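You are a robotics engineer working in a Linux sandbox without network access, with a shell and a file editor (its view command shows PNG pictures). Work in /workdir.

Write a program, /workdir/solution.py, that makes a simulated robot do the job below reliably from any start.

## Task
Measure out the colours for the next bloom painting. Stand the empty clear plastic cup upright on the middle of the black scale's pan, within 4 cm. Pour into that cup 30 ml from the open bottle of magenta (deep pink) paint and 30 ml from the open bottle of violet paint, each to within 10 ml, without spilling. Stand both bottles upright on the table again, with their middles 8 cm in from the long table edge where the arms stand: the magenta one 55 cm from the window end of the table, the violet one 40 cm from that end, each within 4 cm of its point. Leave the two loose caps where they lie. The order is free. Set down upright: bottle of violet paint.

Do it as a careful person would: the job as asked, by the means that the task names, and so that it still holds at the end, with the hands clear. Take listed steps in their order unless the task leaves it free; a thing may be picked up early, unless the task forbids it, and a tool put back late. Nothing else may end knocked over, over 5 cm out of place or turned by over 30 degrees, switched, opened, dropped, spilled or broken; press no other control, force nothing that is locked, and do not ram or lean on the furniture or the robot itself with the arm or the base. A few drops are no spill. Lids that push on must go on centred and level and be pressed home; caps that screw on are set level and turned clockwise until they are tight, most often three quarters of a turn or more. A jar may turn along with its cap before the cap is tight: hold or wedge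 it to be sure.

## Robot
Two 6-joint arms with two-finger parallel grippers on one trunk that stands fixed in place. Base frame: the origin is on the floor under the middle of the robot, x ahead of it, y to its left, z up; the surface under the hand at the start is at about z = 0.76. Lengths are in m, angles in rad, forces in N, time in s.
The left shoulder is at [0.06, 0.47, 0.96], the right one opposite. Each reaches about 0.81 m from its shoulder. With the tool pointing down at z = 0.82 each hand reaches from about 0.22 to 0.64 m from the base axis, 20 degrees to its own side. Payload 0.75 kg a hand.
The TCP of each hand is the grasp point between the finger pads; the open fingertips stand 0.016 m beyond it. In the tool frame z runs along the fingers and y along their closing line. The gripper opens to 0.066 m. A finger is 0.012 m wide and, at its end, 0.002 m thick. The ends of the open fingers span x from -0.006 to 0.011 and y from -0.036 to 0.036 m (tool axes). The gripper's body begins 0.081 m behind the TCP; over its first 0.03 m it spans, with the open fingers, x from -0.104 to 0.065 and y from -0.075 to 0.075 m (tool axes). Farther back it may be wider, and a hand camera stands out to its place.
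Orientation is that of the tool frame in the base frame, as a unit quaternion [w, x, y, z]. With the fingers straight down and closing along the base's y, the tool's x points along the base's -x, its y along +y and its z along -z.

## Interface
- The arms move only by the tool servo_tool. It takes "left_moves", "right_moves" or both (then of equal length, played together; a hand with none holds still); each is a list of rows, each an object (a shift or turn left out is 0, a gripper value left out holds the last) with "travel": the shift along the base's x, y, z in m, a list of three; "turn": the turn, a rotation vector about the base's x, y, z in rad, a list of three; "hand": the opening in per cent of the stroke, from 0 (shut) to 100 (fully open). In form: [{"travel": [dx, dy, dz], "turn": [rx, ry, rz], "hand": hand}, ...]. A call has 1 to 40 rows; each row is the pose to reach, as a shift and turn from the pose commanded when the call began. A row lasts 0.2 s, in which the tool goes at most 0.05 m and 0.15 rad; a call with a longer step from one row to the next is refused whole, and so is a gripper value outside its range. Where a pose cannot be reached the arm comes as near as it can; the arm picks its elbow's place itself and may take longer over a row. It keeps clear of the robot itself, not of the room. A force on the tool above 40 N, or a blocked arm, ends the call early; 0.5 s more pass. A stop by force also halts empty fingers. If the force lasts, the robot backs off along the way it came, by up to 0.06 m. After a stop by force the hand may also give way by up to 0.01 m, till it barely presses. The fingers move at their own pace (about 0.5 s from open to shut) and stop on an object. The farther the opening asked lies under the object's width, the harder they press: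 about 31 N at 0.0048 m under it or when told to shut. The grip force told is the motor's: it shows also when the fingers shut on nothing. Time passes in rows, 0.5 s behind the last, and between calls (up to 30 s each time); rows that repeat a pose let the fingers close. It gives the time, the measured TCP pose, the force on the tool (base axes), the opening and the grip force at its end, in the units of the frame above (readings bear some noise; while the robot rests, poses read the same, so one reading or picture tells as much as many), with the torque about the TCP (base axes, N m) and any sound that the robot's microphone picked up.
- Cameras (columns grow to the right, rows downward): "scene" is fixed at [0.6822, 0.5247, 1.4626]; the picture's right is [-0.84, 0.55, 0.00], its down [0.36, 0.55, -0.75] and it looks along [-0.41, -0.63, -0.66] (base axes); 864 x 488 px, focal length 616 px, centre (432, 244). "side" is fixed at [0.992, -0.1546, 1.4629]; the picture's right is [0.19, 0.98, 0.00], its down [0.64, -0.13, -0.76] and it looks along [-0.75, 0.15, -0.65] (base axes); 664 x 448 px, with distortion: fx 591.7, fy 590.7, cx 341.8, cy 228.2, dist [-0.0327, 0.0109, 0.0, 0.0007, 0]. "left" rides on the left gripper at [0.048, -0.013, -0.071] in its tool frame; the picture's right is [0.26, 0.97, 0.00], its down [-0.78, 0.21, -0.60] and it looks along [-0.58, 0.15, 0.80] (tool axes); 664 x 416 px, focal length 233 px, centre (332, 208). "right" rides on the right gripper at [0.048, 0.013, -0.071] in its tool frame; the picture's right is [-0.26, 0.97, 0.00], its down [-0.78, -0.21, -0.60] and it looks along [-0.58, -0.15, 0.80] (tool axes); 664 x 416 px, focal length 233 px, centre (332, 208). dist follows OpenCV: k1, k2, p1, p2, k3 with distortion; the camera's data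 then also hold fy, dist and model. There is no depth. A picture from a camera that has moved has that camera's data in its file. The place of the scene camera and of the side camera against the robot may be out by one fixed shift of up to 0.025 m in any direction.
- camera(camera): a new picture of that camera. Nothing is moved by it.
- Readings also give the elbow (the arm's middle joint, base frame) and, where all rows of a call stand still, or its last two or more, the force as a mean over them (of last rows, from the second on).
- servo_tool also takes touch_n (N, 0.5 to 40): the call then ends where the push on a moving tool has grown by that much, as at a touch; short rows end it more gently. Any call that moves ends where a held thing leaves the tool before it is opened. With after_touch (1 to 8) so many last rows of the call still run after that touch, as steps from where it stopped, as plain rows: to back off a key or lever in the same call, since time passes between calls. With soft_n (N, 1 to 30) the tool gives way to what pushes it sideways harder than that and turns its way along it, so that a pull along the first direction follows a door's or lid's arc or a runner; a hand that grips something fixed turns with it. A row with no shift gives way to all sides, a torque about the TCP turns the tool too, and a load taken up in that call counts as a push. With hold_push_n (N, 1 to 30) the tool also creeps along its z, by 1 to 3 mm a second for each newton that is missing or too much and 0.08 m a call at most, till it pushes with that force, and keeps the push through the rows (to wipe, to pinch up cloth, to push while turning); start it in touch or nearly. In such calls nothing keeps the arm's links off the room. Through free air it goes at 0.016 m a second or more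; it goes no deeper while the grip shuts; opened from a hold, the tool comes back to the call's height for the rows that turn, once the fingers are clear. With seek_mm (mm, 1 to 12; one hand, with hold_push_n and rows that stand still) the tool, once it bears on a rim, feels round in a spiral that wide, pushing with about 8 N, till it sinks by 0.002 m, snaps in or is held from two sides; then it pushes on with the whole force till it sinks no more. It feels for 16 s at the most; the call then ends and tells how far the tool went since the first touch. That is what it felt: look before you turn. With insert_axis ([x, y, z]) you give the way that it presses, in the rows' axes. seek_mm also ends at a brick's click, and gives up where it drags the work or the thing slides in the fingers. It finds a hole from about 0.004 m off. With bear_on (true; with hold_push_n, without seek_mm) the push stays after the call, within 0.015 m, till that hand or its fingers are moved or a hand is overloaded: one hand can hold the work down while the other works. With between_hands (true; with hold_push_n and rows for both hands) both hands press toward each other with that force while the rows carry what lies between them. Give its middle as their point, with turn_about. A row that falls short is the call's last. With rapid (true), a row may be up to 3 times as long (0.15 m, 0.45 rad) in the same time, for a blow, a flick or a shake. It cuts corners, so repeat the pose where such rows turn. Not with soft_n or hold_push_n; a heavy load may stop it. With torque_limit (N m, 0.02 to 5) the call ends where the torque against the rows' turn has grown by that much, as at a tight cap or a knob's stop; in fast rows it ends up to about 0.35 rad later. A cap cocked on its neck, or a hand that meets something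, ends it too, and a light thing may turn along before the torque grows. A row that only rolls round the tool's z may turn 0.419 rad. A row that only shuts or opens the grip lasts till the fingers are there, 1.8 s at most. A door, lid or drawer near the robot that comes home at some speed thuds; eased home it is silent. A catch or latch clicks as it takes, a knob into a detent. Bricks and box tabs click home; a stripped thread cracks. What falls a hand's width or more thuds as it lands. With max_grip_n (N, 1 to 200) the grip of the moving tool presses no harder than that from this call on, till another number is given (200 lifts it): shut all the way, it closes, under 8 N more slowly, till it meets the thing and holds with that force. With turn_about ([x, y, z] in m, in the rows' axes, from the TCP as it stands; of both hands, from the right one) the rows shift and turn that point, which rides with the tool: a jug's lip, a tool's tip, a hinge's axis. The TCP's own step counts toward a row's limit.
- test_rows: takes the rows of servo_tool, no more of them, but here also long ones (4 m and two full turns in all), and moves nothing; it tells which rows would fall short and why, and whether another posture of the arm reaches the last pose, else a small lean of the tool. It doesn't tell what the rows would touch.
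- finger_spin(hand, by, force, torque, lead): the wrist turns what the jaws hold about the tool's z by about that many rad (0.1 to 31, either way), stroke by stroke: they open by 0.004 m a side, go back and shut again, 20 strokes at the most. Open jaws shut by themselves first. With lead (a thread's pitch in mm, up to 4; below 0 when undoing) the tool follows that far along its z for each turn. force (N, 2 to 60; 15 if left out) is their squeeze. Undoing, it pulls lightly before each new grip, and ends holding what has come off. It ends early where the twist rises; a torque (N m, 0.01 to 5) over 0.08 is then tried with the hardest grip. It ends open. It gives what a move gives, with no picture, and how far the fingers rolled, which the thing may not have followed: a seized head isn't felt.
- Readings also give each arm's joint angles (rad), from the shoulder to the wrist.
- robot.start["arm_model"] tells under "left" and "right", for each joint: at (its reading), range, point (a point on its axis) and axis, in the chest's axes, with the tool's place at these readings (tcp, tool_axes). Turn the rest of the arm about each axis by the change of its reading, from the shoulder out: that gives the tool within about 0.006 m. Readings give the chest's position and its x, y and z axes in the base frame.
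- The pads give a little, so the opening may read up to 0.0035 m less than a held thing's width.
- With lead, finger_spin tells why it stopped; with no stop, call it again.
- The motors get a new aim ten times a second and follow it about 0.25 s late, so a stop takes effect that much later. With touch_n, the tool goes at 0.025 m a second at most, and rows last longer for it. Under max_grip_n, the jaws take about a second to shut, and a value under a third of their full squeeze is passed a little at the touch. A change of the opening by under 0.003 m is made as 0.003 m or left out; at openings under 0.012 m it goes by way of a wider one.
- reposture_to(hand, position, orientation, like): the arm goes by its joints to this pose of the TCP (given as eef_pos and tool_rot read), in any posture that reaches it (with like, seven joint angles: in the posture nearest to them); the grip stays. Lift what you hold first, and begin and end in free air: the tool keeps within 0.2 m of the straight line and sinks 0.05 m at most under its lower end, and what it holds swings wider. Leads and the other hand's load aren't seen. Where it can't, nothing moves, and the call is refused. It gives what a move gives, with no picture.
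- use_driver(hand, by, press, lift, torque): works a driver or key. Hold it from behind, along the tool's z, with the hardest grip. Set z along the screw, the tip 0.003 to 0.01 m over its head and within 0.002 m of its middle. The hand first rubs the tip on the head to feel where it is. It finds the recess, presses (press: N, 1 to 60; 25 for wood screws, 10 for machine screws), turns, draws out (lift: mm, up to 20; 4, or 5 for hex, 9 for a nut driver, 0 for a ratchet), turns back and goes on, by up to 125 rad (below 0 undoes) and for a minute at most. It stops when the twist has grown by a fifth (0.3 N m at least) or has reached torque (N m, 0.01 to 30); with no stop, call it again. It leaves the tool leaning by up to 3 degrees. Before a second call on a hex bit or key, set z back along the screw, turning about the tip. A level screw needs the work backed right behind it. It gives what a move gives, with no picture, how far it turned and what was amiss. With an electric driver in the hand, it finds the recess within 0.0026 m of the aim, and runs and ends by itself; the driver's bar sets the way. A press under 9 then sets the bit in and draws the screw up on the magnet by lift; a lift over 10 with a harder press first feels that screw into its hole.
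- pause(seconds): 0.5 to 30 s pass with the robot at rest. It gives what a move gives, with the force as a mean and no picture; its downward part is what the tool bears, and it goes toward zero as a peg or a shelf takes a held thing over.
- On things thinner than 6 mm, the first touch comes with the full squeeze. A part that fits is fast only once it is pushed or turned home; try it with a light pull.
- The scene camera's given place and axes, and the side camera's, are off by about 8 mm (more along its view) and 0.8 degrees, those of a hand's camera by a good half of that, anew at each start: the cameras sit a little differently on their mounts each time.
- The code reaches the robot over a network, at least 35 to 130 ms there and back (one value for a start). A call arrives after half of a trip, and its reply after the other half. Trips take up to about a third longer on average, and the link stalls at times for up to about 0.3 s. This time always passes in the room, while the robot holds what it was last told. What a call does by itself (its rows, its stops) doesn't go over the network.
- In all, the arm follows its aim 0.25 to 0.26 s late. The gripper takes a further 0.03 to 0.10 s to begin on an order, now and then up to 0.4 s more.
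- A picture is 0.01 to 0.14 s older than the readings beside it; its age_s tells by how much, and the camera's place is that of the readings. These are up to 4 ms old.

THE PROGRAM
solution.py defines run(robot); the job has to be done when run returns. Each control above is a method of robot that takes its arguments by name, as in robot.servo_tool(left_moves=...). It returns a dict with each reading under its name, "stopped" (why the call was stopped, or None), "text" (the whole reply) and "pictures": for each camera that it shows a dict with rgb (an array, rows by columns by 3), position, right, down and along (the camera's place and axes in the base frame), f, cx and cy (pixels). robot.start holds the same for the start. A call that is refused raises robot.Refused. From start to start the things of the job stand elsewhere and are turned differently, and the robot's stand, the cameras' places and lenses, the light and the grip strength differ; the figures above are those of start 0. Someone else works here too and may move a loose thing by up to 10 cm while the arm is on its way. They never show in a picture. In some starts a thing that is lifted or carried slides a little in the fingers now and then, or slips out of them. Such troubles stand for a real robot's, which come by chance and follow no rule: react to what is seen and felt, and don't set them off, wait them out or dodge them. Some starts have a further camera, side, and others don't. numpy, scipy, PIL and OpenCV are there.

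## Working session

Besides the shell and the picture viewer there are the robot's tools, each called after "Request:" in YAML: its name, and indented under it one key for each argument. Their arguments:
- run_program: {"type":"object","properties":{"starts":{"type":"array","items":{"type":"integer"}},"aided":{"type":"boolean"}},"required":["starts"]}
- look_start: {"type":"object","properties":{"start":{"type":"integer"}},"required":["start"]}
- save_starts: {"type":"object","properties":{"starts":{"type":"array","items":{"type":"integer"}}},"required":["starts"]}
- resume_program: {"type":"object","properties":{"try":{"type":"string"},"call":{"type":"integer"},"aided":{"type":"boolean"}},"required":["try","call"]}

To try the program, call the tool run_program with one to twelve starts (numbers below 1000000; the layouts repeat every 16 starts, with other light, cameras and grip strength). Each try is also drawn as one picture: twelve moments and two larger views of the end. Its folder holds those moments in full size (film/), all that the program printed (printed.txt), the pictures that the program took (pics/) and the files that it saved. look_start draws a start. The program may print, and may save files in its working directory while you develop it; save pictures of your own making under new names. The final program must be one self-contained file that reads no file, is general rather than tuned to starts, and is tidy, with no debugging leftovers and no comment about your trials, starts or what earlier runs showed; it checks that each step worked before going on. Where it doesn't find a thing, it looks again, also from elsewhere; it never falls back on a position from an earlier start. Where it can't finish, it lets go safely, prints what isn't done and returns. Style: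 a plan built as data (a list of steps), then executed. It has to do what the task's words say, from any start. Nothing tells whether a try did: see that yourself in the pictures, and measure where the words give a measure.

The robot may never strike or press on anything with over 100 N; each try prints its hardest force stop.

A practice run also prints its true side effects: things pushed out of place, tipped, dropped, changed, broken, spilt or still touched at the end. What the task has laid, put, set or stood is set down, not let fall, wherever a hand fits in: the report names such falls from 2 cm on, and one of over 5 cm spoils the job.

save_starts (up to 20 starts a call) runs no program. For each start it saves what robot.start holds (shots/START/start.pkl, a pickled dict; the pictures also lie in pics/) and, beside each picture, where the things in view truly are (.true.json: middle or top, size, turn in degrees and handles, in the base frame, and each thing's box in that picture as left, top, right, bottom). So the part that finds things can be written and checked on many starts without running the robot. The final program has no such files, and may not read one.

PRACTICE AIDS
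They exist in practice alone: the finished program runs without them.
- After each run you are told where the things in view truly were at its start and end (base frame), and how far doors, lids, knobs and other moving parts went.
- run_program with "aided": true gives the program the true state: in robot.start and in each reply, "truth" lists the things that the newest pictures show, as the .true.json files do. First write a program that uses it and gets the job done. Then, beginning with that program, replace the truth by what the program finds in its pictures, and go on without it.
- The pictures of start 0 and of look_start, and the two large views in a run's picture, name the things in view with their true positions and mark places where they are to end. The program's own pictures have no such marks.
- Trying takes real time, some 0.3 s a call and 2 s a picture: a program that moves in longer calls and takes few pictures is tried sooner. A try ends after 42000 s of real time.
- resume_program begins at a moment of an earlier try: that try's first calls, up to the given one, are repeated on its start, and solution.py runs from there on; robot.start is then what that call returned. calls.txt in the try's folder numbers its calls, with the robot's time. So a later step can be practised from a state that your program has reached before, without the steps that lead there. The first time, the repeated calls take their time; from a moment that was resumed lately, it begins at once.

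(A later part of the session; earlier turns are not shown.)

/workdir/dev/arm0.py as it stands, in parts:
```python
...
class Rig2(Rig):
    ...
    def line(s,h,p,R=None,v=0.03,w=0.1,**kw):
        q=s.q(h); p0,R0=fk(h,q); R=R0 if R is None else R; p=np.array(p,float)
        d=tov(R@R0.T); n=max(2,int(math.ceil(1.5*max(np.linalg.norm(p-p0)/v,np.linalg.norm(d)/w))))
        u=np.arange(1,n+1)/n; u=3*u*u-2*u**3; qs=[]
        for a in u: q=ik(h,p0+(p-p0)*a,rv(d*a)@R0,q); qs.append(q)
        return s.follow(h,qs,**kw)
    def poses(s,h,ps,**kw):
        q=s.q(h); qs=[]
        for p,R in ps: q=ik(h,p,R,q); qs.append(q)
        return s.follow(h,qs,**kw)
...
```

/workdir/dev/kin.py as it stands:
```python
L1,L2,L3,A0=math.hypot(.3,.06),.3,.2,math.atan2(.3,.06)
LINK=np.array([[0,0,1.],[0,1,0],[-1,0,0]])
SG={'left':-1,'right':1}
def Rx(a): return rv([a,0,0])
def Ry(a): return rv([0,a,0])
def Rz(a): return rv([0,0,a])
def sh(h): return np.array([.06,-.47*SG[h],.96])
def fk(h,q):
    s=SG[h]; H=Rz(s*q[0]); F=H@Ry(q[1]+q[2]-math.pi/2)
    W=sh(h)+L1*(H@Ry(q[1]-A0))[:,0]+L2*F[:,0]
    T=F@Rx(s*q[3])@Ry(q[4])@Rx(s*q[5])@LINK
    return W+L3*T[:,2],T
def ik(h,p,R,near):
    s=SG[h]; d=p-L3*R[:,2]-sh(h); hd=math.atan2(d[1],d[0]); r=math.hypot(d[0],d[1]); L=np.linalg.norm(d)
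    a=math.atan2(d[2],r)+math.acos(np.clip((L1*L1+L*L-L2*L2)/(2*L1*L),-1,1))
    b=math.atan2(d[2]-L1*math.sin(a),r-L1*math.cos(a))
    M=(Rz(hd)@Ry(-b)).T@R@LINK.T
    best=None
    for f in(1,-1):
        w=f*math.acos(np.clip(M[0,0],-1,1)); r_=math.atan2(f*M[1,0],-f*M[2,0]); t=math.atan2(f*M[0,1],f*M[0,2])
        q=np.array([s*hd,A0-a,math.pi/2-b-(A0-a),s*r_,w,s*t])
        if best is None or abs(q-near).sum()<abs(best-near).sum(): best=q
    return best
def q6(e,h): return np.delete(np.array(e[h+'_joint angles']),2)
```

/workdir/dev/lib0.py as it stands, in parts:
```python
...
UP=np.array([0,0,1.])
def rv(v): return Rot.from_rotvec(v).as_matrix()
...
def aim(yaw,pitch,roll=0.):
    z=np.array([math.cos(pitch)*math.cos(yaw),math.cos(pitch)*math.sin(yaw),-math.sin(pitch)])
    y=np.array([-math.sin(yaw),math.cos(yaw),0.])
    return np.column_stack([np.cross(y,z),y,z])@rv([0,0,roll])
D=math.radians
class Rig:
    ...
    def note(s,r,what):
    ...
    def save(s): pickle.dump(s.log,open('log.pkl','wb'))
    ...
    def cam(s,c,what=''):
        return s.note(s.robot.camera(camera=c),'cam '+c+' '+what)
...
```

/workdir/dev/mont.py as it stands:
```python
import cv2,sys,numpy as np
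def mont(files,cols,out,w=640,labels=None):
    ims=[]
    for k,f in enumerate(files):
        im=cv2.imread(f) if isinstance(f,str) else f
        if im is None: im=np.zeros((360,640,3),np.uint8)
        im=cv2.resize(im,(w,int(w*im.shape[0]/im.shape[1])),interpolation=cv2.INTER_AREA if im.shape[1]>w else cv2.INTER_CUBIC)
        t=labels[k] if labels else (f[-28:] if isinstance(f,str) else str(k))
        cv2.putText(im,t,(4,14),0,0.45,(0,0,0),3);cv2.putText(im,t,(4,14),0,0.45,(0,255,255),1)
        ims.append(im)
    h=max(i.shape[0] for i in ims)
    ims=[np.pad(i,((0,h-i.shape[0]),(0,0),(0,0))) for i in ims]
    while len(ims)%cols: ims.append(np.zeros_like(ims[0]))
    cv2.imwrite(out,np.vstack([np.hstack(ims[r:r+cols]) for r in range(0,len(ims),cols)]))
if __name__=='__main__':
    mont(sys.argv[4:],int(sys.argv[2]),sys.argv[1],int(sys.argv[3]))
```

Request:
run_program:
  starts: [0]
  aided: true

```text
start 0: the program ran to its end; ended at 38 s after 25 calls; force stops 0; side effects: violet bottle is still touched; picture: runs/004_start0/film.png
truly, at the start (base frame, m): mixing cup middle [0.525, 0.169, 0.796], turned 78.0 degrees; paint scale pan top [0.37, 0.07, 0.778], turned -90.0 degrees; bottle of magenta paint middle [0.292, 0.25, 0.834], turned -90.0 degrees; front of the table top [0.39, -0.17, 0.76], turned -90.0 degrees; bottle of violet paint middle [0.381, -0.213, 0.834], turned -14.0 degrees; paint scale middle [0.352, 0.07, 0.769], turned -90.0 degrees; paint scale tare button middle [0.266, 0.015, 0.779], slid to -0.0 (shut 0.0, open 0.002); lid middle [0.35, 0.4, 0.769], turned -90.0 degrees; lid middle [0.35, -0.35, 0.769], turned -90.0 degrees; spirit level middle [0.477, -0.31, 0.786], turned -90.0 degrees
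truly, at the end (base frame, m): mixing cup middle [0.367, 0.069, 0.814], turned 54.0 degrees; paint scale pan top [0.37, 0.07, 0.778], turned -90.0 degrees; bottle of magenta paint middle [0.292, 0.25, 0.834], turned -90.0 degrees; front of the table top [0.39, -0.17, 0.76], turned -90.0 degrees; bottle of violet paint middle [0.399, -0.212, 0.898], turned -29.0 degrees; spirit level middle [0.477, -0.31, 0.786], turned -90.0 degrees; lid middle [0.35, -0.35, 0.769], turned -90.0 degrees; paint scale middle [0.352, 0.07, 0.769], turned -90.0 degrees; paint scale tare button middle [0.266, 0.015, 0.779], slid to -0.0 (shut 0.0, open 0.002); sponge middle [0.66, -0.21, 0.776]; lid middle [0.35, 0.4, 0.769], turned -90.0 degrees; flat brush middle [0.64, -0.38, 0.768], turned -90.0 degrees; dial middle [0.78, -0.18, 0.808], turned to 0.0 degrees (shut 0.0, open 355.0); timer middle [0.78, -0.18, 0.777], turned -90.0 degrees
truly, parts that move: paint scale tare button slides from 0 (shut) to 2 (open) mm: -0 at the start, -0 to -0 on the way, -0 at the end; paint tray turns from 0 (shut) to 360 (open) degrees: 0 at the start, 0 to 0 on the way, 0 at the end; dial turns from 0 (shut) to 355 (open) degrees: 0 at the start, 0 to 0 on the way, 0 at the end
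  -3.8  4.9] [-0.1 -0.9 -0.2] [ 11.  -6.  -7. -12.   0.  12.]
16.1 left lower err [-1.6  1.5  6.4] [-0.6 -0.8  0.1] q [0.83 0.52 0.   1.6  0.12 0.91 0.76] F [2.3, -3.0, 5.8] [0.25, 0.23, 0.0] 0.0024 9.1 None []
    vs goal [1.2 2.  2.4] [-0.4 -0.5  0. ] [ -3. -10.  11.  -1. -12.  -6.]
      TRUE mixing cup [0.369, 0.072, 0.82] 1 [0.784, 0.857] {}
18.1 left grip err [-1.9  1.3  6.3] [-0.7 -0.8  0.3] q [0.83 0.52 0.   1.6  0.12 0.91 0.76] F [-2.9, 3.6, 0.3] [-0.12, -0.29, 0.02] 0.0326 0.1 None []
20.1 left up err [ -3.6   2.4 -16.9] [ 1.6  1.5 -0. ] q [0.82 0.35 0.   1.4  0.1  1.29 0.8 ] F [-1.9, 1.4, -8.6] [-0.23, -0.13, 0.03] 0.0326 0.0 None []
    vs goal [1.1 1.4 2.3] [0.5 0.3 0.4] [ -2.   5. -14.  -4.  18.   9.]
25.6 left observe err [ 0.4  1.6 -0.8] [0.5 1.8 0.2] q [ 0.84 -0.22  0.    2.15  0.23  1.03 -0.85] F [10.8, -9.7, 1.5] [0.12, 0.01, -0.04] 0.0656 0.1 None []
    vs goal [-1.5 -3.2  9.2] [-1.   0.8 -0.9] [ -5.  -4. -25.  24.  32. -26.]
[ 0.44689705 -0.2714669   2.6615757  -0.77979567 -0.54316771  0.54421503]
29.1 repost [ 1.   0.5 -8.8] [-0.8  1.4 -0.1] [ 0.45 -0.24  0.    2.66 -0.78 -0.53  0.55] None
   q-qc [ 3. 28. -7.  2.  9.  1.]
31.1 right pre err [-4.6 -1.1 -2.7] [-0.5  1.2  0.1] q [ 0.44  0.34  0.    2.7  -0.42 -1.08  0.04] F [-6.3, -1.3, 11.8] [-0.33, 0.29, 0.06] 0.066 0.1 None []
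    vs goal [ 5.  -0.2 -4.1] [-0.7  0.6 -0.4] [ -2.  11. -20.   1.  25.   3.]
33.4 right in err [-3.1 -2.7 -2.1] [-0.6  0.3 -0.1] q [ 0.55  0.48  0.    2.52 -0.32 -1.04  0.05] F [-7.1, -6.9, 9.1] [0.28, -0.32, 0.17] 0.066 0.1 None []
    vs goal [-1.2  1.9 -2.3] [-0.2  0.1  0.1] [ 8.  9. -4.  8.  1. -4.]
      TRUE bottle of violet paint [0.395, -0.207, 0.834] 0 [0.76, 0.908] {}
35.2 right grip err [-2.7 -2.1 -1.9] [-0.6  0.4 -0.1] q [ 0.55  0.48  0.    2.51 -0.32 -1.04  0.05] F [-7.6, -5.7, 5.2] [0.19, -0.32, -0.01] 0.0496 31.3 None []
      TRUE bottle of violet paint [0.4, -0.211, 0.834] 0 [0.76, 0.908] {}
36.8 right lift err [ -2.4  -0.1 -15.5] [-1.3  1.9  0.2] q [ 0.53  0.21  0.    2.54 -0.41 -0.82  0.16] F [7.5, 6.9, -16.5] [0.31, -0.22, -0.03] 0.0496 30.4 None []
    vs goal [ 0.2 -2.2 -1.3] [-0.2  0.3 -0. ] [ -8.   1.   0. -12.   5.   6.]
      TRUE bottle of violet paint [0.401, -0.216, 0.897] 1 [0.822, 0.971] {}
38.1 right hold err [ -2.   -2.4 -16.9] [-1.9  2.3 -0.2] q [ 0.55  0.21  0.    2.54 -0.39 -0.82  0.15] F [10.2, 4.6, -13.5] [-0.38, 0.25, 0.03] 0.0496 30.8 None []
    vs goal [-2.1  1.5  0.5] [-0.4 -0.2  0.4] [ 10.  -2.   0.   9.   5. -10.]
```

```bash
cd /workdir; python3 dev/mont.py dev/m1.png 3 664 $(ls runs/004_start0/pics/*.png | tail -9)
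```

```text
(no output)
```

View /workdir/dev/m1.png

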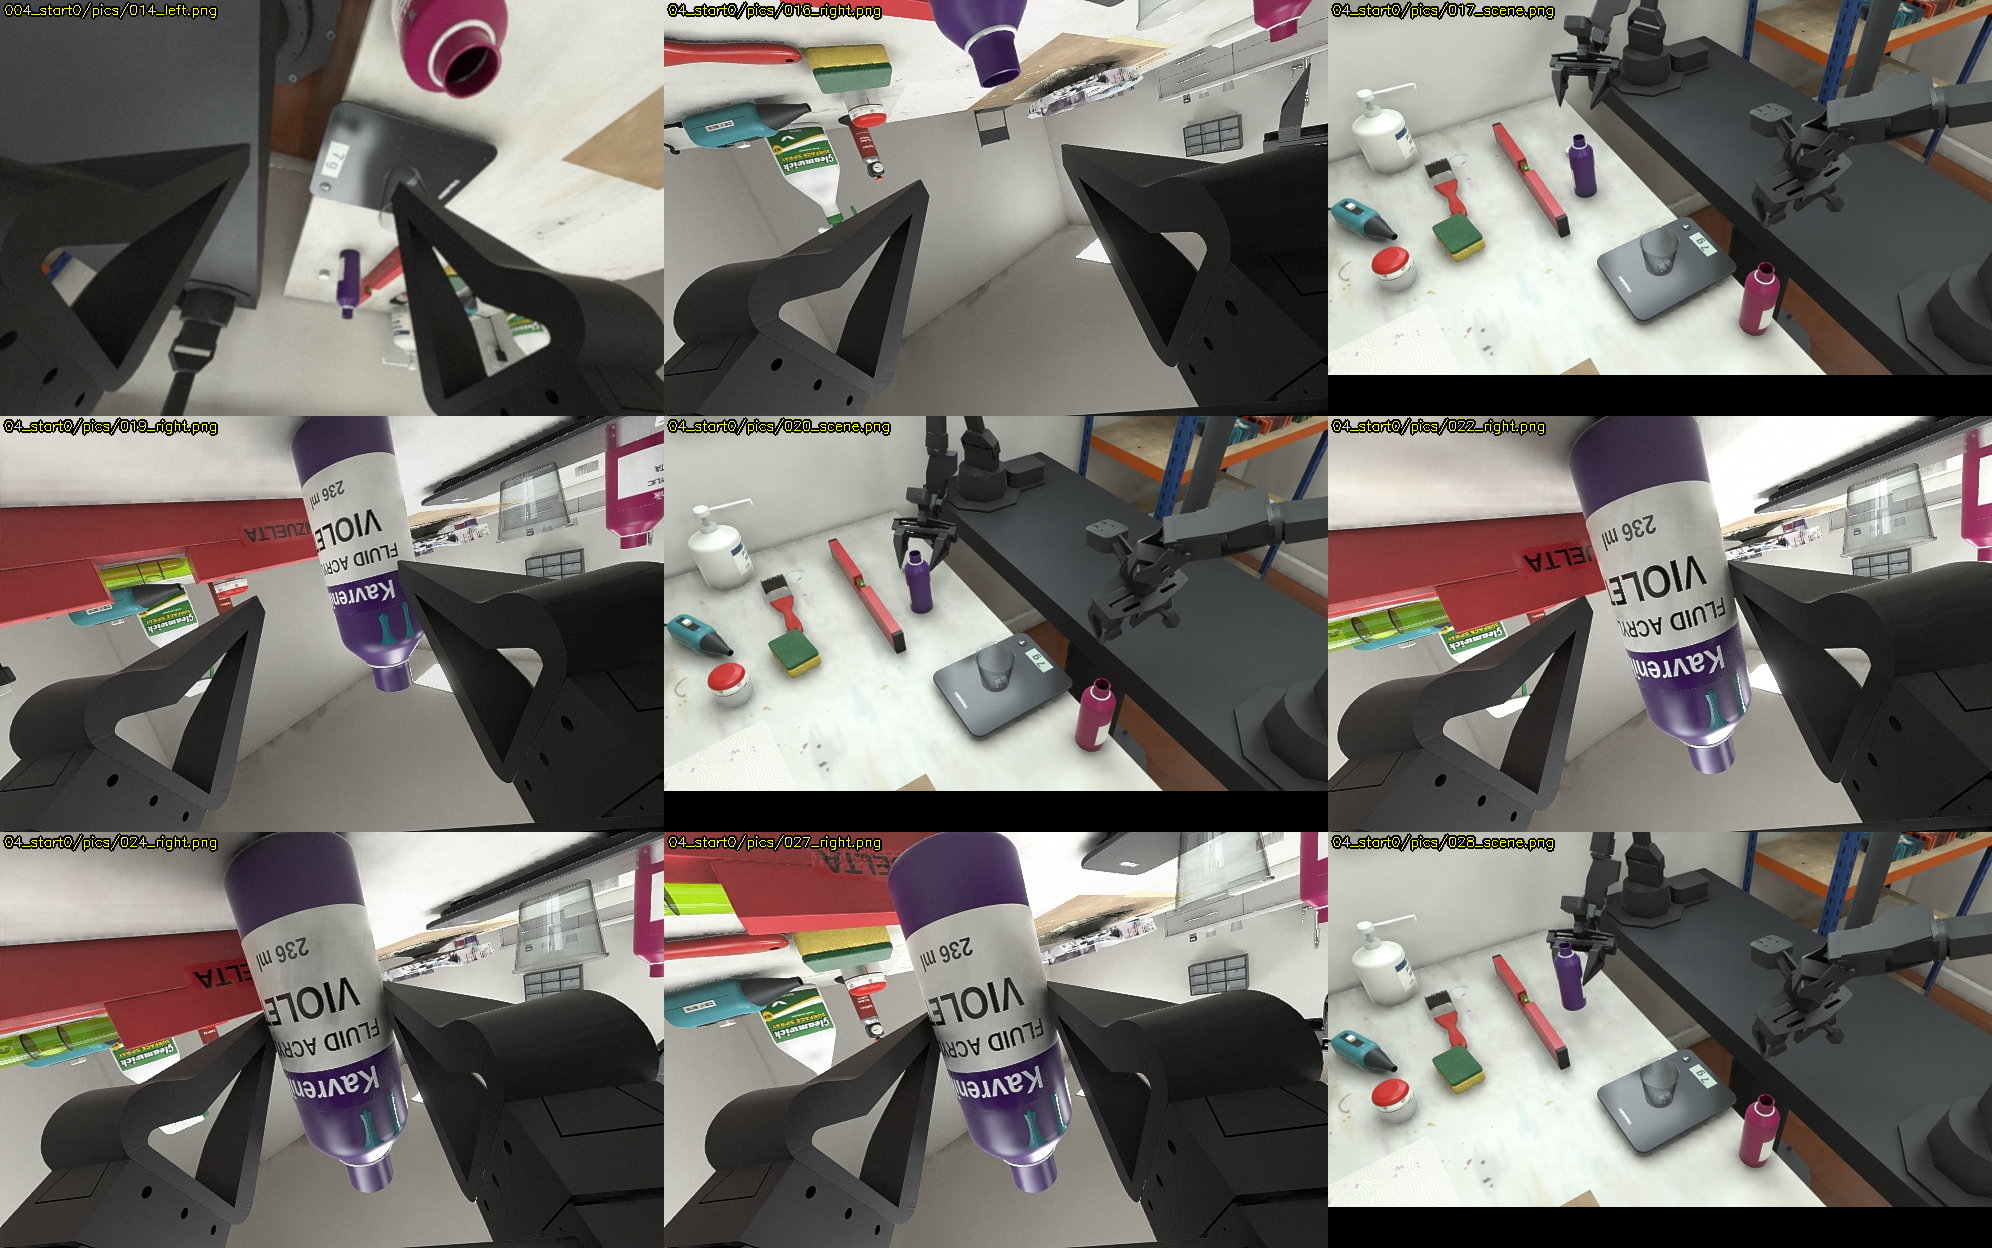

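```bash
cd /workdir; tail -3 runs/004_start0/calls.txt; cat > dev/e3.py <<'E'
def run(robot):
    g=Rig2(robot)
    try: body(g)
    finally: g.save()
def T(g,n): t=g.truth[n]; print('      TRUE',n,t['centre'],t['tilt'],t['foot_top_z'],{k:v for k,v in t.items() if k not in('name','centre','tilt','foot_top_z','size','yaw')}); return np.array(t['centre'])
def body(g):
    V='bottle of violet paint'
    g.sag['right']=np.array([0,.01,.02,0,0.01,0])
    g.line('left',[0.23,0.12,0.90],aim(D(-90),D(75)),what='observe'); g.cam('left'); g.cam('scene')
    cup=T(g,'mixing cup'); b=T(g,V)
    p,R=g.pose('right'); ct=R.T@(b-p); bt=R.T@UP; print('centre in tool',ct,bt)
    mouth=ct+0.074*bt
    yaw=D(45); phi=math.asin(-R[2,2]); a=np.array([math.cos(yaw),math.sin(yaw),0]); d=np.array([-a[1],a[0],0])
    R0=aim(yaw,phi); off=np.zeros(3)
    def pose(th):
        Rr=rv(-a*th)@R0
        h=np.interp(th,[0,D(45),D(60),D(80),D(90)],[0.11,0.08,0.062,0.047,0.042])
        back=np.interp(th,[0,D(50)],[0.1,0.008])
        m=np.array([cup[0],cup[1],0.849+h])-d*back+off
        return m-Rr@mouth,Rr
    g.line('right',*pose(0),what='carry'); g.cam('right'); g.cam('scene'); T(g,V)
    g.poses('right',[pose(D(t)) for t in np.arange(2,56,3)],what='55'); 
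    for th in [55,58,61,64,67,70,72,74,76,78,80,82,84]:
        g.poses('right',[pose(D(th-1)),pose(D(th))],what=str(th)); g.cam('left',str(th)); c=T(g,V)
        p,R=g.pose('right'); ax=R@bt; tt=D(g.truth[V]['tilt']); hz=np.array([ax[0],ax[1],0]); hz/=np.linalg.norm(hz)
        m=c+0.074*(hz*math.sin(tt)+UP*math.cos(tt)); print('     read tilt',round(math.degrees(math.acos(ax[2])),1),'mouth-cup',((m-cup)*1e3).round(), 'model-true',((p+R@mouth-m)*1e3).round())
        if th==55: off[:]=p+R@mouth-m; g.cam('right'); g.cam('scene')
        if th>=64:
            g.note(g.robot.pause(seconds=1.0),'pause'); g.cam('left',str(th)+'b')
        if th in(76,82): g.cam('right'); g.cam('scene')
    for k in range(3):
        g.note(g.robot.pause(seconds=1.5),'pause'); g.cam('left',str(th)+'c')
    g.poses('right',[pose(D(t)) for t in np.arange(80,40,-5)],what='back'); g.cam('left','end'); g.cam('scene')
    print(g.last['text'])
E
cat dev/lib0.py dev/kin.py dev/arm0.py dev/e3.py > solution.py
```

```text
23 36.9 s camera
24 37.0 s camera
25 38.1 s servo_tool
```

Request:
resume_program:
  try: "004_start0"
  call: 25
  aided: true

```text
start 0: the program ran to its end; ended at 90 s after 68 calls; force stops 0; side effects: violet bottle tipped; violet bottle is still touched; picture: runs/005_start0/film.png
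truly, at the start (base frame, m): mixing cup middle [0.525, 0.169, 0.796], turned 78.0 degrees; paint scale pan top [0.37, 0.07, 0.778], turned -90.0 degrees; bottle of magenta paint middle [0.292, 0.25, 0.834], turned -90.0 degrees; front of the table top [0.39, -0.17, 0.76], turned -90.0 degrees; bottle of violet paint middle [0.381, -0.213, 0.834], turned -14.0 degrees; paint scale middle [0.352, 0.07, 0.769], turned -90.0 degrees; paint scale tare button middle [0.266, 0.015, 0.779], slid to -0.0 (shut 0.0, open 0.002); lid middle [0.35, 0.4, 0.769], turned -90.0 degrees; lid middle [0.35, -0.35, 0.769], turned -90.0 degrees; spirit level middle [0.477, -0.31, 0.786], turned -90.0 degrees
truly, at the end (base frame, m): mixing cup middle [0.367, 0.071, 0.814], turned 54.0 degrees; paint scale pan top [0.37, 0.07, 0.778], turned -90.0 degrees; bottle of magenta paint middle [0.292, 0.25, 0.834], turned -90.0 degrees; front of the table top [0.39, -0.17, 0.76], turned -90.0 degrees; bottle of violet paint middle [0.426, 0.015, 0.871], turned -29.0 degrees; paint scale middle [0.352, 0.07, 0.769], turned -90.0 degrees; paint scale tare button middle [0.266, 0.015, 0.779], slid to -0.0 (shut 0.0, open 0.002); spirit level middle [0.477, -0.31, 0.786], turned -90.0 degrees; sponge middle [0.66, -0.21, 0.776]; lid middle [0.35, 0.4, 0.769], turned -90.0 degrees; lid middle [0.35, -0.35, 0.769], turned -90.0 degrees; dial middle [0.78, -0.18, 0.808], turned to 0.0 degrees (shut 0.0, open 355.0); timer middle [0.78, -0.18, 0.777], turned -90.0 degrees
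truly, parts that move: paint scale tare button slides from 0 (shut) to 2 (open) mm: -0 at the start, -0 to -0 on the way, -0 at the end; paint tray turns from 0 (shut) to 360 (open) degrees: 0 at the start, 0 to 0 on the way, 0 at the end; dial turns from 0 (shut) to 355 (open) degrees: 0 at the start, 0 to 0 on the way, 0 at the end
1.14  0.77  0.    1.72  0.9  -1.04 -1.87] F [-0.9, -2.2, 5.1] [-0.05, 0.51, 0.08] 0.0496 31.3 None []
    vs goal [ 4.7 -3.8  0. ] [-0.2 -0.1 -0.2] [-12.  -1.   3.  -6.   5.  -1.]
      TRUE bottle of violet paint [0.432, 0.005, 0.876] 76 [0.827, 0.925] {}
     read tilt 77.8 mouth-cup [ 14. -13.  80.] model-true [-8.  8. 16.]
72.5 right 80 err [-1.3 -0.5  6. ] [-1.1  0.9  3.1] q [ 1.14  0.78  0.    1.72  0.89 -1.05 -1.9 ] F [-2.3, -4.2, 5.0] [-0.09, 0.44, 0.04] 0.0496 31.5 None []
    vs goal [ 4.9 -3.7  1.1] [-0.1 -0.  -0.2] [-13.  -2.   3.  -8.   5.   0.]
      TRUE bottle of violet paint [0.433, 0.004, 0.878] 78 [0.832, 0.925] {}
     read tilt 79.7 mouth-cup [ 15. -14.  79.] model-true [-8.  9. 16.]
75.6 right 82 err [-1.6 -0.3  5.8] [-1.2  0.9  3.1] q [ 1.14  0.78  0.    1.72  0.89 -1.07 -1.93] F [-2.8, -5.3, 4.5] [-0.04, 0.42, 0.07] 0.0496 31.2 None []
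    vs goal [ 5.  -4.6  0.4] [-0.1  0.1 -0.6] [-12.  -1.   0.  -1.   2.  -2.]
      TRUE bottle of violet paint [0.434, 0.003, 0.879] 80 [0.835, 0.923] {}
     read tilt 81.6 mouth-cup [ 16. -14.  78.] model-true [-8.  8. 16.]
78.7 right 84 err [-0.6  0.1  6.6] [-1.1  0.9  3.1] q [ 1.14  0.78  0.    1.72  0.88 -1.08 -1.96] F [-1.8, -3.1, 4.5] [-0.04, 0.48, 0.09] 0.0496 31.2 None []
    vs goal [ 5.9 -4.5  1. ] [ 0.1 -0.  -0.5] [-13.  -3.  -0.  -3.   3.  -1.]
      TRUE bottle of violet paint [0.436, 0.002, 0.881] 82 [0.839, 0.923] {}
     read tilt 83.6 mouth-cup [ 18. -15.  77.] model-true [-9.  9. 17.]
89.7 right back err [ -1.8  -1.1 -15.7] [-2.1 -0.6  2.2] q [ 1.14  0.72  0.    1.72  0.96 -0.83 -1.39] F [6.3, 15.5, -13.8] [0.12, -0.35, -0.19] 0.0496 30.8 None []
    vs goal [11.3 -7.4 -5.4] [ 0.9 -1.  -2.1] [-17.  28. -12.  -9. -37.  25.]
time_s: 89.7
left_eef_pos: [0.23, 0.1137, 0.9047]
left_tool_rot: [0.102, 0.703, 0.698, -0.092]
left_force: [-0.3, 2.2, 1.3]
left_moment: [0.06, -0.05, 0.0]
left_opening: 0.0656
left_grip_force: 0.0
left_joint angles: [1.065, 0.099, 0.0, 2.018, 0.171, 0.785, -0.621]
left_elbow: [0.1031, 0.3919, 1.253]
right_eef_pos: [0.414, 0.014, 0.8672]
right_tool_rot: [0.606, -0.474, 0.63, -0.106]
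right_force: [6.3, 15.5, -13.8]
right_moment: [0.12, -0.35, -0.19]
right_opening: 0.0496
right_grip_force: 30.8
right_joint angles: [1.141, 0.721, 0.0, 1.723, 0.955, -0.829, -1.389]
right_elbow: [0.1609, -0.2489, 1.1461]
right joints allow a turn about the tool's z of: [4.363, -1.571]
chest position: [0.0, -0.0002, 0.96]
chest axes: [[1.0, 0.0, 0.0], [0.0, 1.0, 0.0], [0.0, 0.0, 1.0]]
```

```bash
cd /workdir; grep -E "read tilt|centre in" runs/005_start0/printed.txt; python3 - <<'E'
exec(open('dev/lib0.py').read())
import sys; sys.path.insert(0,'dev')
from mont import mont
L=pickle.load(open('runs/005_start0/log.pkl','rb'))
ims=[];lab=[];big=[];bl=[]
t=0
for e in L[1:]:
    t=e.get('time_s',t)
    for c,p in e['pictures'].items():
        im=cv2.imdecode(p['png'],1)
        if c=='left': ims.append(im[20:240,280:540]);lab.append(e['what'][8:]+f' t{t}')
        else: big.append(im);bl.append(e['what']+f' t{t}')
mont(ims,8,'dev/m1.png',240,lab); mont(big[3:],4,'dev/m2.png',480,bl[3:])
E
```

```text
centre in tool [-0.01109731 -0.01504814  0.00503024] [-0.92701398 -0.00656746 -0.37496925]
     read tilt 54.8 mouth-cup [ 13. -13.  91.] model-true [-4.  4. 13.]
     read tilt 58.3 mouth-cup [10. -9. 88.] model-true [-4.  3. 14.]
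     read tilt 61.1 mouth-cup [10. -8. 90.] model-true [-5.  5. 14.]
     read tilt 64.0 mouth-cup [12. -9. 94.] model-true [-6.  5. 14.]
     read tilt 66.9 mouth-cup [ 13. -10.  93.] model-true [-6.  6. 14.]
     read tilt 70.0 mouth-cup [ 13. -11.  88.] model-true [-6.  6. 16.]
     read tilt 72.0 mouth-cup [ 14. -11.  86.] model-true [-8.  7. 15.]
     read tilt 73.7 mouth-cup [ 14. -10.  87.] model-true [-7.  7. 16.]
     read tilt 76.4 mouth-cup [ 15. -11.  82.] model-true [-8.  7. 16.]
     read tilt 77.8 mouth-cup [ 14. -13.  80.] model-true [-8.  8. 16.]
     read tilt 79.7 mouth-cup [ 15. -14.  79.] model-true [-8.  9. 16.]
     read tilt 81.6 mouth-cup [ 16. -14.  78.] model-true [-8.  8. 16.]
     read tilt 83.6 mouth-cup [ 18. -15.  77.] model-true [-9.  9. 17.]
```

View /workdir/dev/m1.png

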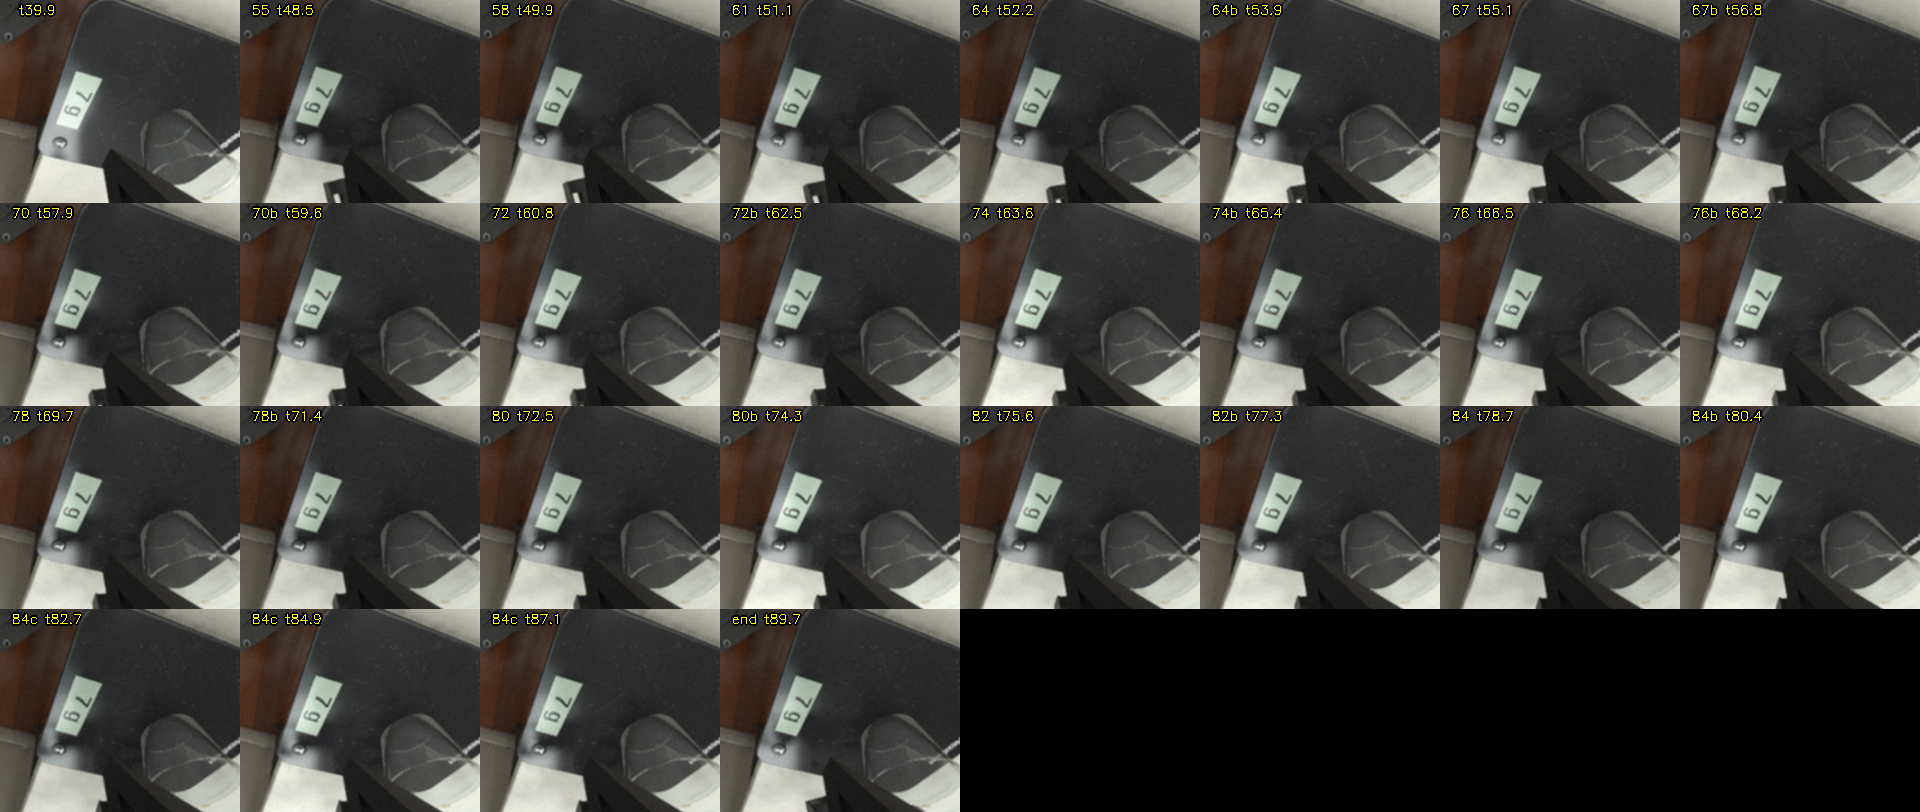

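View /workdir/dev/m2.png

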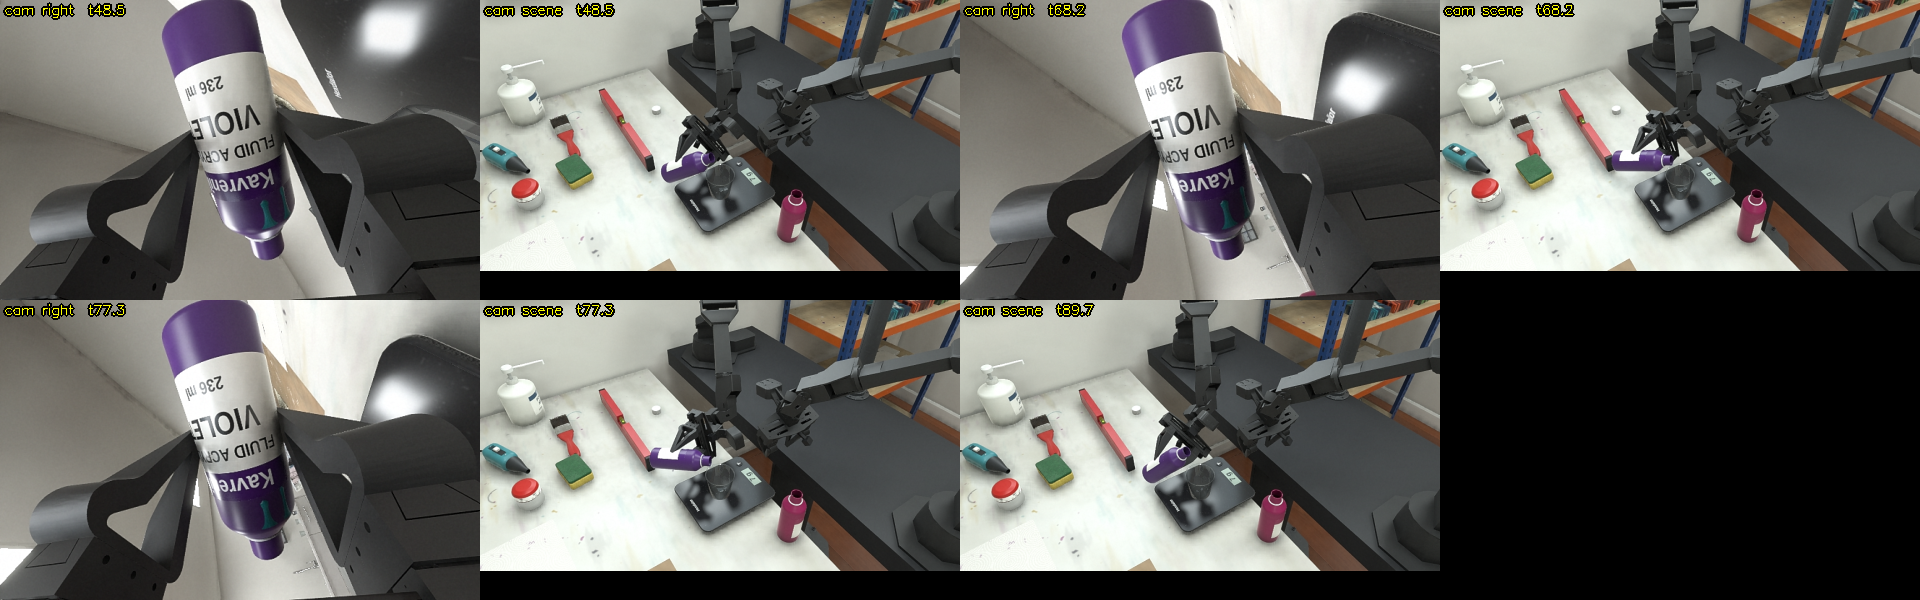

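```bash
cd /workdir; python3 - <<'E'
s=open('dev/e3.py').read()
a=s.index("    g.poses('right',[pose(D(t)) for t in np.arange(2,56,3)]")
s=s[:a].replace("off=np.zeros(3)","off=np.array([-0.004,0.004,0.018])")+'''    g.poses('right',[pose(D(t)) for t in np.arange(2,72,3)],what='55'); 
    for th in [72,76,80,84,86,88,90,92,94,96,98]:
        g.poses('right',[pose(D(th-1)),pose(D(th))],what=str(th)); g.cam('left',str(th)); c=T(g,V)
        p,R=g.pose('right'); ax=R@bt; tt=D(g.truth[V]['tilt']); hz=np.array([ax[0],ax[1],0]); hz/=np.linalg.norm(hz)
        m=c+0.074*(hz*math.sin(tt)+UP*math.cos(tt)); print('     read tilt',round(math.degrees(math.acos(ax[2])),1),g.truth[V]['tilt'],'mouth-cup',((m-cup)*1e3).round(), 'model-true',((p+R@mouth-m)*1e3).round())
        if th<=84: off[:2]+=0.7*(cup-d*0.008-m)[:2]
        if th>=84:
          for k in range(2):
            g.note(g.robot.pause(seconds=1.0),'pause'); g.cam('left',str(th)+'b')
        if th in(90,96): g.cam('right'); g.cam('scene'); g.cam('side')
    for k in range(2):
        g.note(g.robot.pause(seconds=1.5),'pause'); g.cam('left',str(th)+'c')
    g.poses('right',[pose(D(t)) for t in np.arange(93,60,-5)],what='back'); g.cam('left','end'); g.cam('scene')
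    print(g.log[-1]['truth'][0])
'''
open('dev/e3.py','w').write(s)
E
cat dev/lib0.py dev/kin.py dev/arm0.py dev/e3.py > solution.py
cat > dev/an3.py <<'E'
exec(open('dev/lib0.py').read())
import sys; sys.path.insert(0,'dev')
from mont import mont
L=pickle.load(open(sys.argv[1]+'/log.pkl','rb'))
ims=[];lab=[];big=[];bl=[]
t=0
for e in L[1:]:
    t=e.get('time_s',t)
    for c,p in e['pictures'].items():
        im=cv2.imdecode(p['png'],1)
        if c=='left': ims.append(im[20:240,280:540]);lab.append(e['what'][8:]+f' t{t}')
        else: big.append(im);bl.append(e['what']+f' t{t}')
mont(ims,8,'dev/m1.png',240,lab); mont(big[3:],4,'dev/m2.png',480,bl[3:])
E
```

```text
(no output)
```

Request:
resume_program:
  try: "004_start0"
  call: 25
  aided: true

```text
start 0: the program ran to its end; ended at 97 s after 74 calls; force stops 0; side effects: violet bottle tipped; violet bottle is still touched; picture: runs/006_start0/film.png
truly, at the start (base frame, m): mixing cup middle [0.525, 0.169, 0.796], turned 78.0 degrees; paint scale pan top [0.37, 0.07, 0.778], turned -90.0 degrees; bottle of magenta paint middle [0.292, 0.25, 0.834], turned -90.0 degrees; front of the table top [0.39, -0.17, 0.76], turned -90.0 degrees; bottle of violet paint middle [0.381, -0.213, 0.834], turned -14.0 degrees; paint scale middle [0.352, 0.07, 0.769], turned -90.0 degrees; paint scale tare button middle [0.266, 0.015, 0.779], slid to -0.0 (shut 0.0, open 0.002); lid middle [0.35, 0.4, 0.769], turned -90.0 degrees; lid middle [0.35, -0.35, 0.769], turned -90.0 degrees; spirit level middle [0.477, -0.31, 0.786], turned -90.0 degrees
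truly, at the end (base frame, m): mixing cup middle [0.367, 0.069, 0.814], turned 54.0 degrees; paint scale pan top [0.37, 0.07, 0.778], turned -90.0 degrees; bottle of magenta paint middle [0.292, 0.25, 0.834], turned -90.0 degrees; front of the table top [0.39, -0.17, 0.76], turned -90.0 degrees; bottle of violet paint middle [0.414, 0.022, 0.868], turned -18.0 degrees; paint scale middle [0.352, 0.07, 0.769], turned -90.0 degrees; paint scale tare button middle [0.266, 0.015, 0.779], slid to -0.0 (shut 0.0, open 0.002); spirit level middle [0.477, -0.31, 0.786], turned -90.0 degrees; lid middle [0.35, 0.4, 0.769], turned -90.0 degrees; sponge middle [0.66, -0.21, 0.776]; lid middle [0.35, -0.35, 0.769], turned -90.0 degrees; dial middle [0.78, -0.18, 0.808], turned to 0.0 degrees (shut 0.0, open 355.0); timer middle [0.78, -0.18, 0.777], turned -90.0 degrees
truly, parts that move: paint scale tare button slides from 0 (shut) to 2 (open) mm: -0 at the start, -0 to -0 on the way, -0 at the end; dial turns from 0 (shut) to 355 (open) degrees: 0 at the start, 0 to 0 on the way, 0 at the end
-1.7  0.2  0. ] [ -1.  -3.  24.  -0.   1. -10.]
      TRUE bottle of violet paint [0.425, 0.01, 0.882] 87 [0.845, 0.918] {}
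     read tilt 88.7 87 mouth-cup [ 6. -7. 72.] model-true [-9. 10. 16.]
67.0 right 90 err [-0.5  0.1  6.9] [-1.2  1.1  2.8] q [ 1.16  0.79  0.    1.71  0.89 -1.1  -2.07] F [-4.1, -6.1, 5.6] [-0.11, 0.51, 0.09] 0.0496 30.8 None []
    vs goal [-1.8 -5.6 -6.5] [-0.9  0.8 -0.1] [-2. -1. 21.  2.  3.  5.]
      TRUE bottle of violet paint [0.427, 0.01, 0.883] 88 [0.848, 0.918] {}
     read tilt 89.7 88 mouth-cup [ 8. -7. 72.] model-true [-11.  10.  17.]
72.0 right 92 err [ 0.9 -0.8  4.2] [-1.5  1.1  2.7] q [ 1.16  0.79  0.    1.71  0.88 -1.12 -2.1 ] F [-0.3, -0.3, 1.8] [-0.18, 0.41, 0.21] 0.0496 30.9 None []
    vs goal [-1.9 -5.3 -6.5] [-1.1  0.5 -0.1] [-1.  2. 20.  1. -0. -2.]
      TRUE bottle of violet paint [0.427, 0.01, 0.885] 91 [0.852, 0.919] {}
     read tilt 92.1 91 mouth-cup [ 8. -7. 70.] model-true [-11.  10.  18.]
76.6 right 94 err [ -0.5  -2.3 -16.5] [-3.8  2.1  2.7] q [ 1.16  0.79  0.    1.71  0.88 -1.12 -2.14] F [0.5, 0.0, -9.4] [-0.1, 0.37, 0.14] 0.0496 30.7 None []
    vs goal [-2.3 -5.2 -9.3] [-1.7  0.9 -0.1] [  0.   3.  19.   8.   7. -12.]
      TRUE bottle of violet paint [0.427, 0.01, 0.885] 93 [0.849, 0.921] {}
     read tilt 94.2 93 mouth-cup [ 8. -7. 67.] model-true [-11.  11.  17.]
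81.2 right 96 err [ -0.8  -0.4 -16.9] [-3.8  1.9  2.9] q [ 1.16  0.78  0.    1.7   0.86 -1.14 -2.16] F [2.2, 9.2, -11.1] [-0.07, 0.31, 0.02] 0.0496 31.0 None []
    vs goal [-0.5 -4.5 -6.2] [-1.   0.4  0. ] [-4.  0. 16. -0.  4. -0.]
      TRUE bottle of violet paint [0.429, 0.01, 0.891] 94 [0.853, 0.929] {}
     read tilt 96.0 94 mouth-cup [10. -7. 72.] model-true [-11.  11.  16.]
86.2 right 98 err [  1.8  -1.3 -15.8] [-3.7  1.8  2.9] q [ 1.16  0.78  0.    1.7   0.84 -1.15 -2.18] F [7.0, 13.1, -12.9] [-0.15, 0.3, 0.21] 0.0496 30.8 None []
    vs goal [-2.3 -2.6 -4.5] [-0.8  0.2  0.4] [ 0.  0. 15. -5.  2.  0.]
      TRUE bottle of violet paint [0.428, 0.012, 0.896] 97 [0.855, 0.936] {}
     read tilt 98.0 97 mouth-cup [ 9. -6. 73.] model-true [-13.  11.  17.]
96.3 right back err [  0.1  -6.6 -17.7] [-3.2  0.   2.2] q [ 1.19  0.77  0.    1.7   0.98 -0.96 -1.68] F [-1.3, -3.2, -11.3] [0.09, -0.41, -0.11] 0.0496 30.5 None []
    vs goal [-3.2 -6.1 -8.6] [ 0.1 -0.4 -0.8] [  7.  16.  17.  -3. -34.  27.]
{'name': 'mixing cup', 'centre': [0.367, 0.069, 0.814], 'size': [0.073, 0.071, 0.071], 'yaw': 54.0, 'tilt': 0, 'foot_top_z': [0.778, 0.849]}
```

```bash
cd /workdir; grep -E "read tilt|centre in" runs/006_start0/printed.txt; python3 dev/an3.py runs/006_start0
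```

```text
centre in tool [-0.01109731 -0.01504814  0.00503024] [-0.92701398 -0.00656746 -0.37496925]
     read tilt 72.1 71 mouth-cup [ 4. -9. 87.] model-true [-6.  7. 17.]
     read tilt 76.3 75 mouth-cup [  9. -11.  80.] model-true [-8.  7. 17.]
     read tilt 80.4 79 mouth-cup [ 5. -9. 75.] model-true [-8.  8. 17.]
     read tilt 83.9 83 mouth-cup [ 8. -9. 72.] model-true [-9.  9. 17.]
     read tilt 85.8 84 mouth-cup [ 4. -6. 72.] model-true [-9. 10. 16.]
     read tilt 88.7 87 mouth-cup [ 6. -7. 72.] model-true [-9. 10. 16.]
     read tilt 89.7 88 mouth-cup [ 8. -7. 72.] model-true [-11.  10.  17.]
     read tilt 92.1 91 mouth-cup [ 8. -7. 70.] model-true [-11.  10.  18.]
     read tilt 94.2 93 mouth-cup [ 8. -7. 67.] model-true [-11.  11.  17.]
     read tilt 96.0 94 mouth-cup [10. -7. 72.] model-true [-11.  11.  16.]
     read tilt 98.0 97 mouth-cup [ 9. -6. 73.] model-true [-13.  11.  17.]
```

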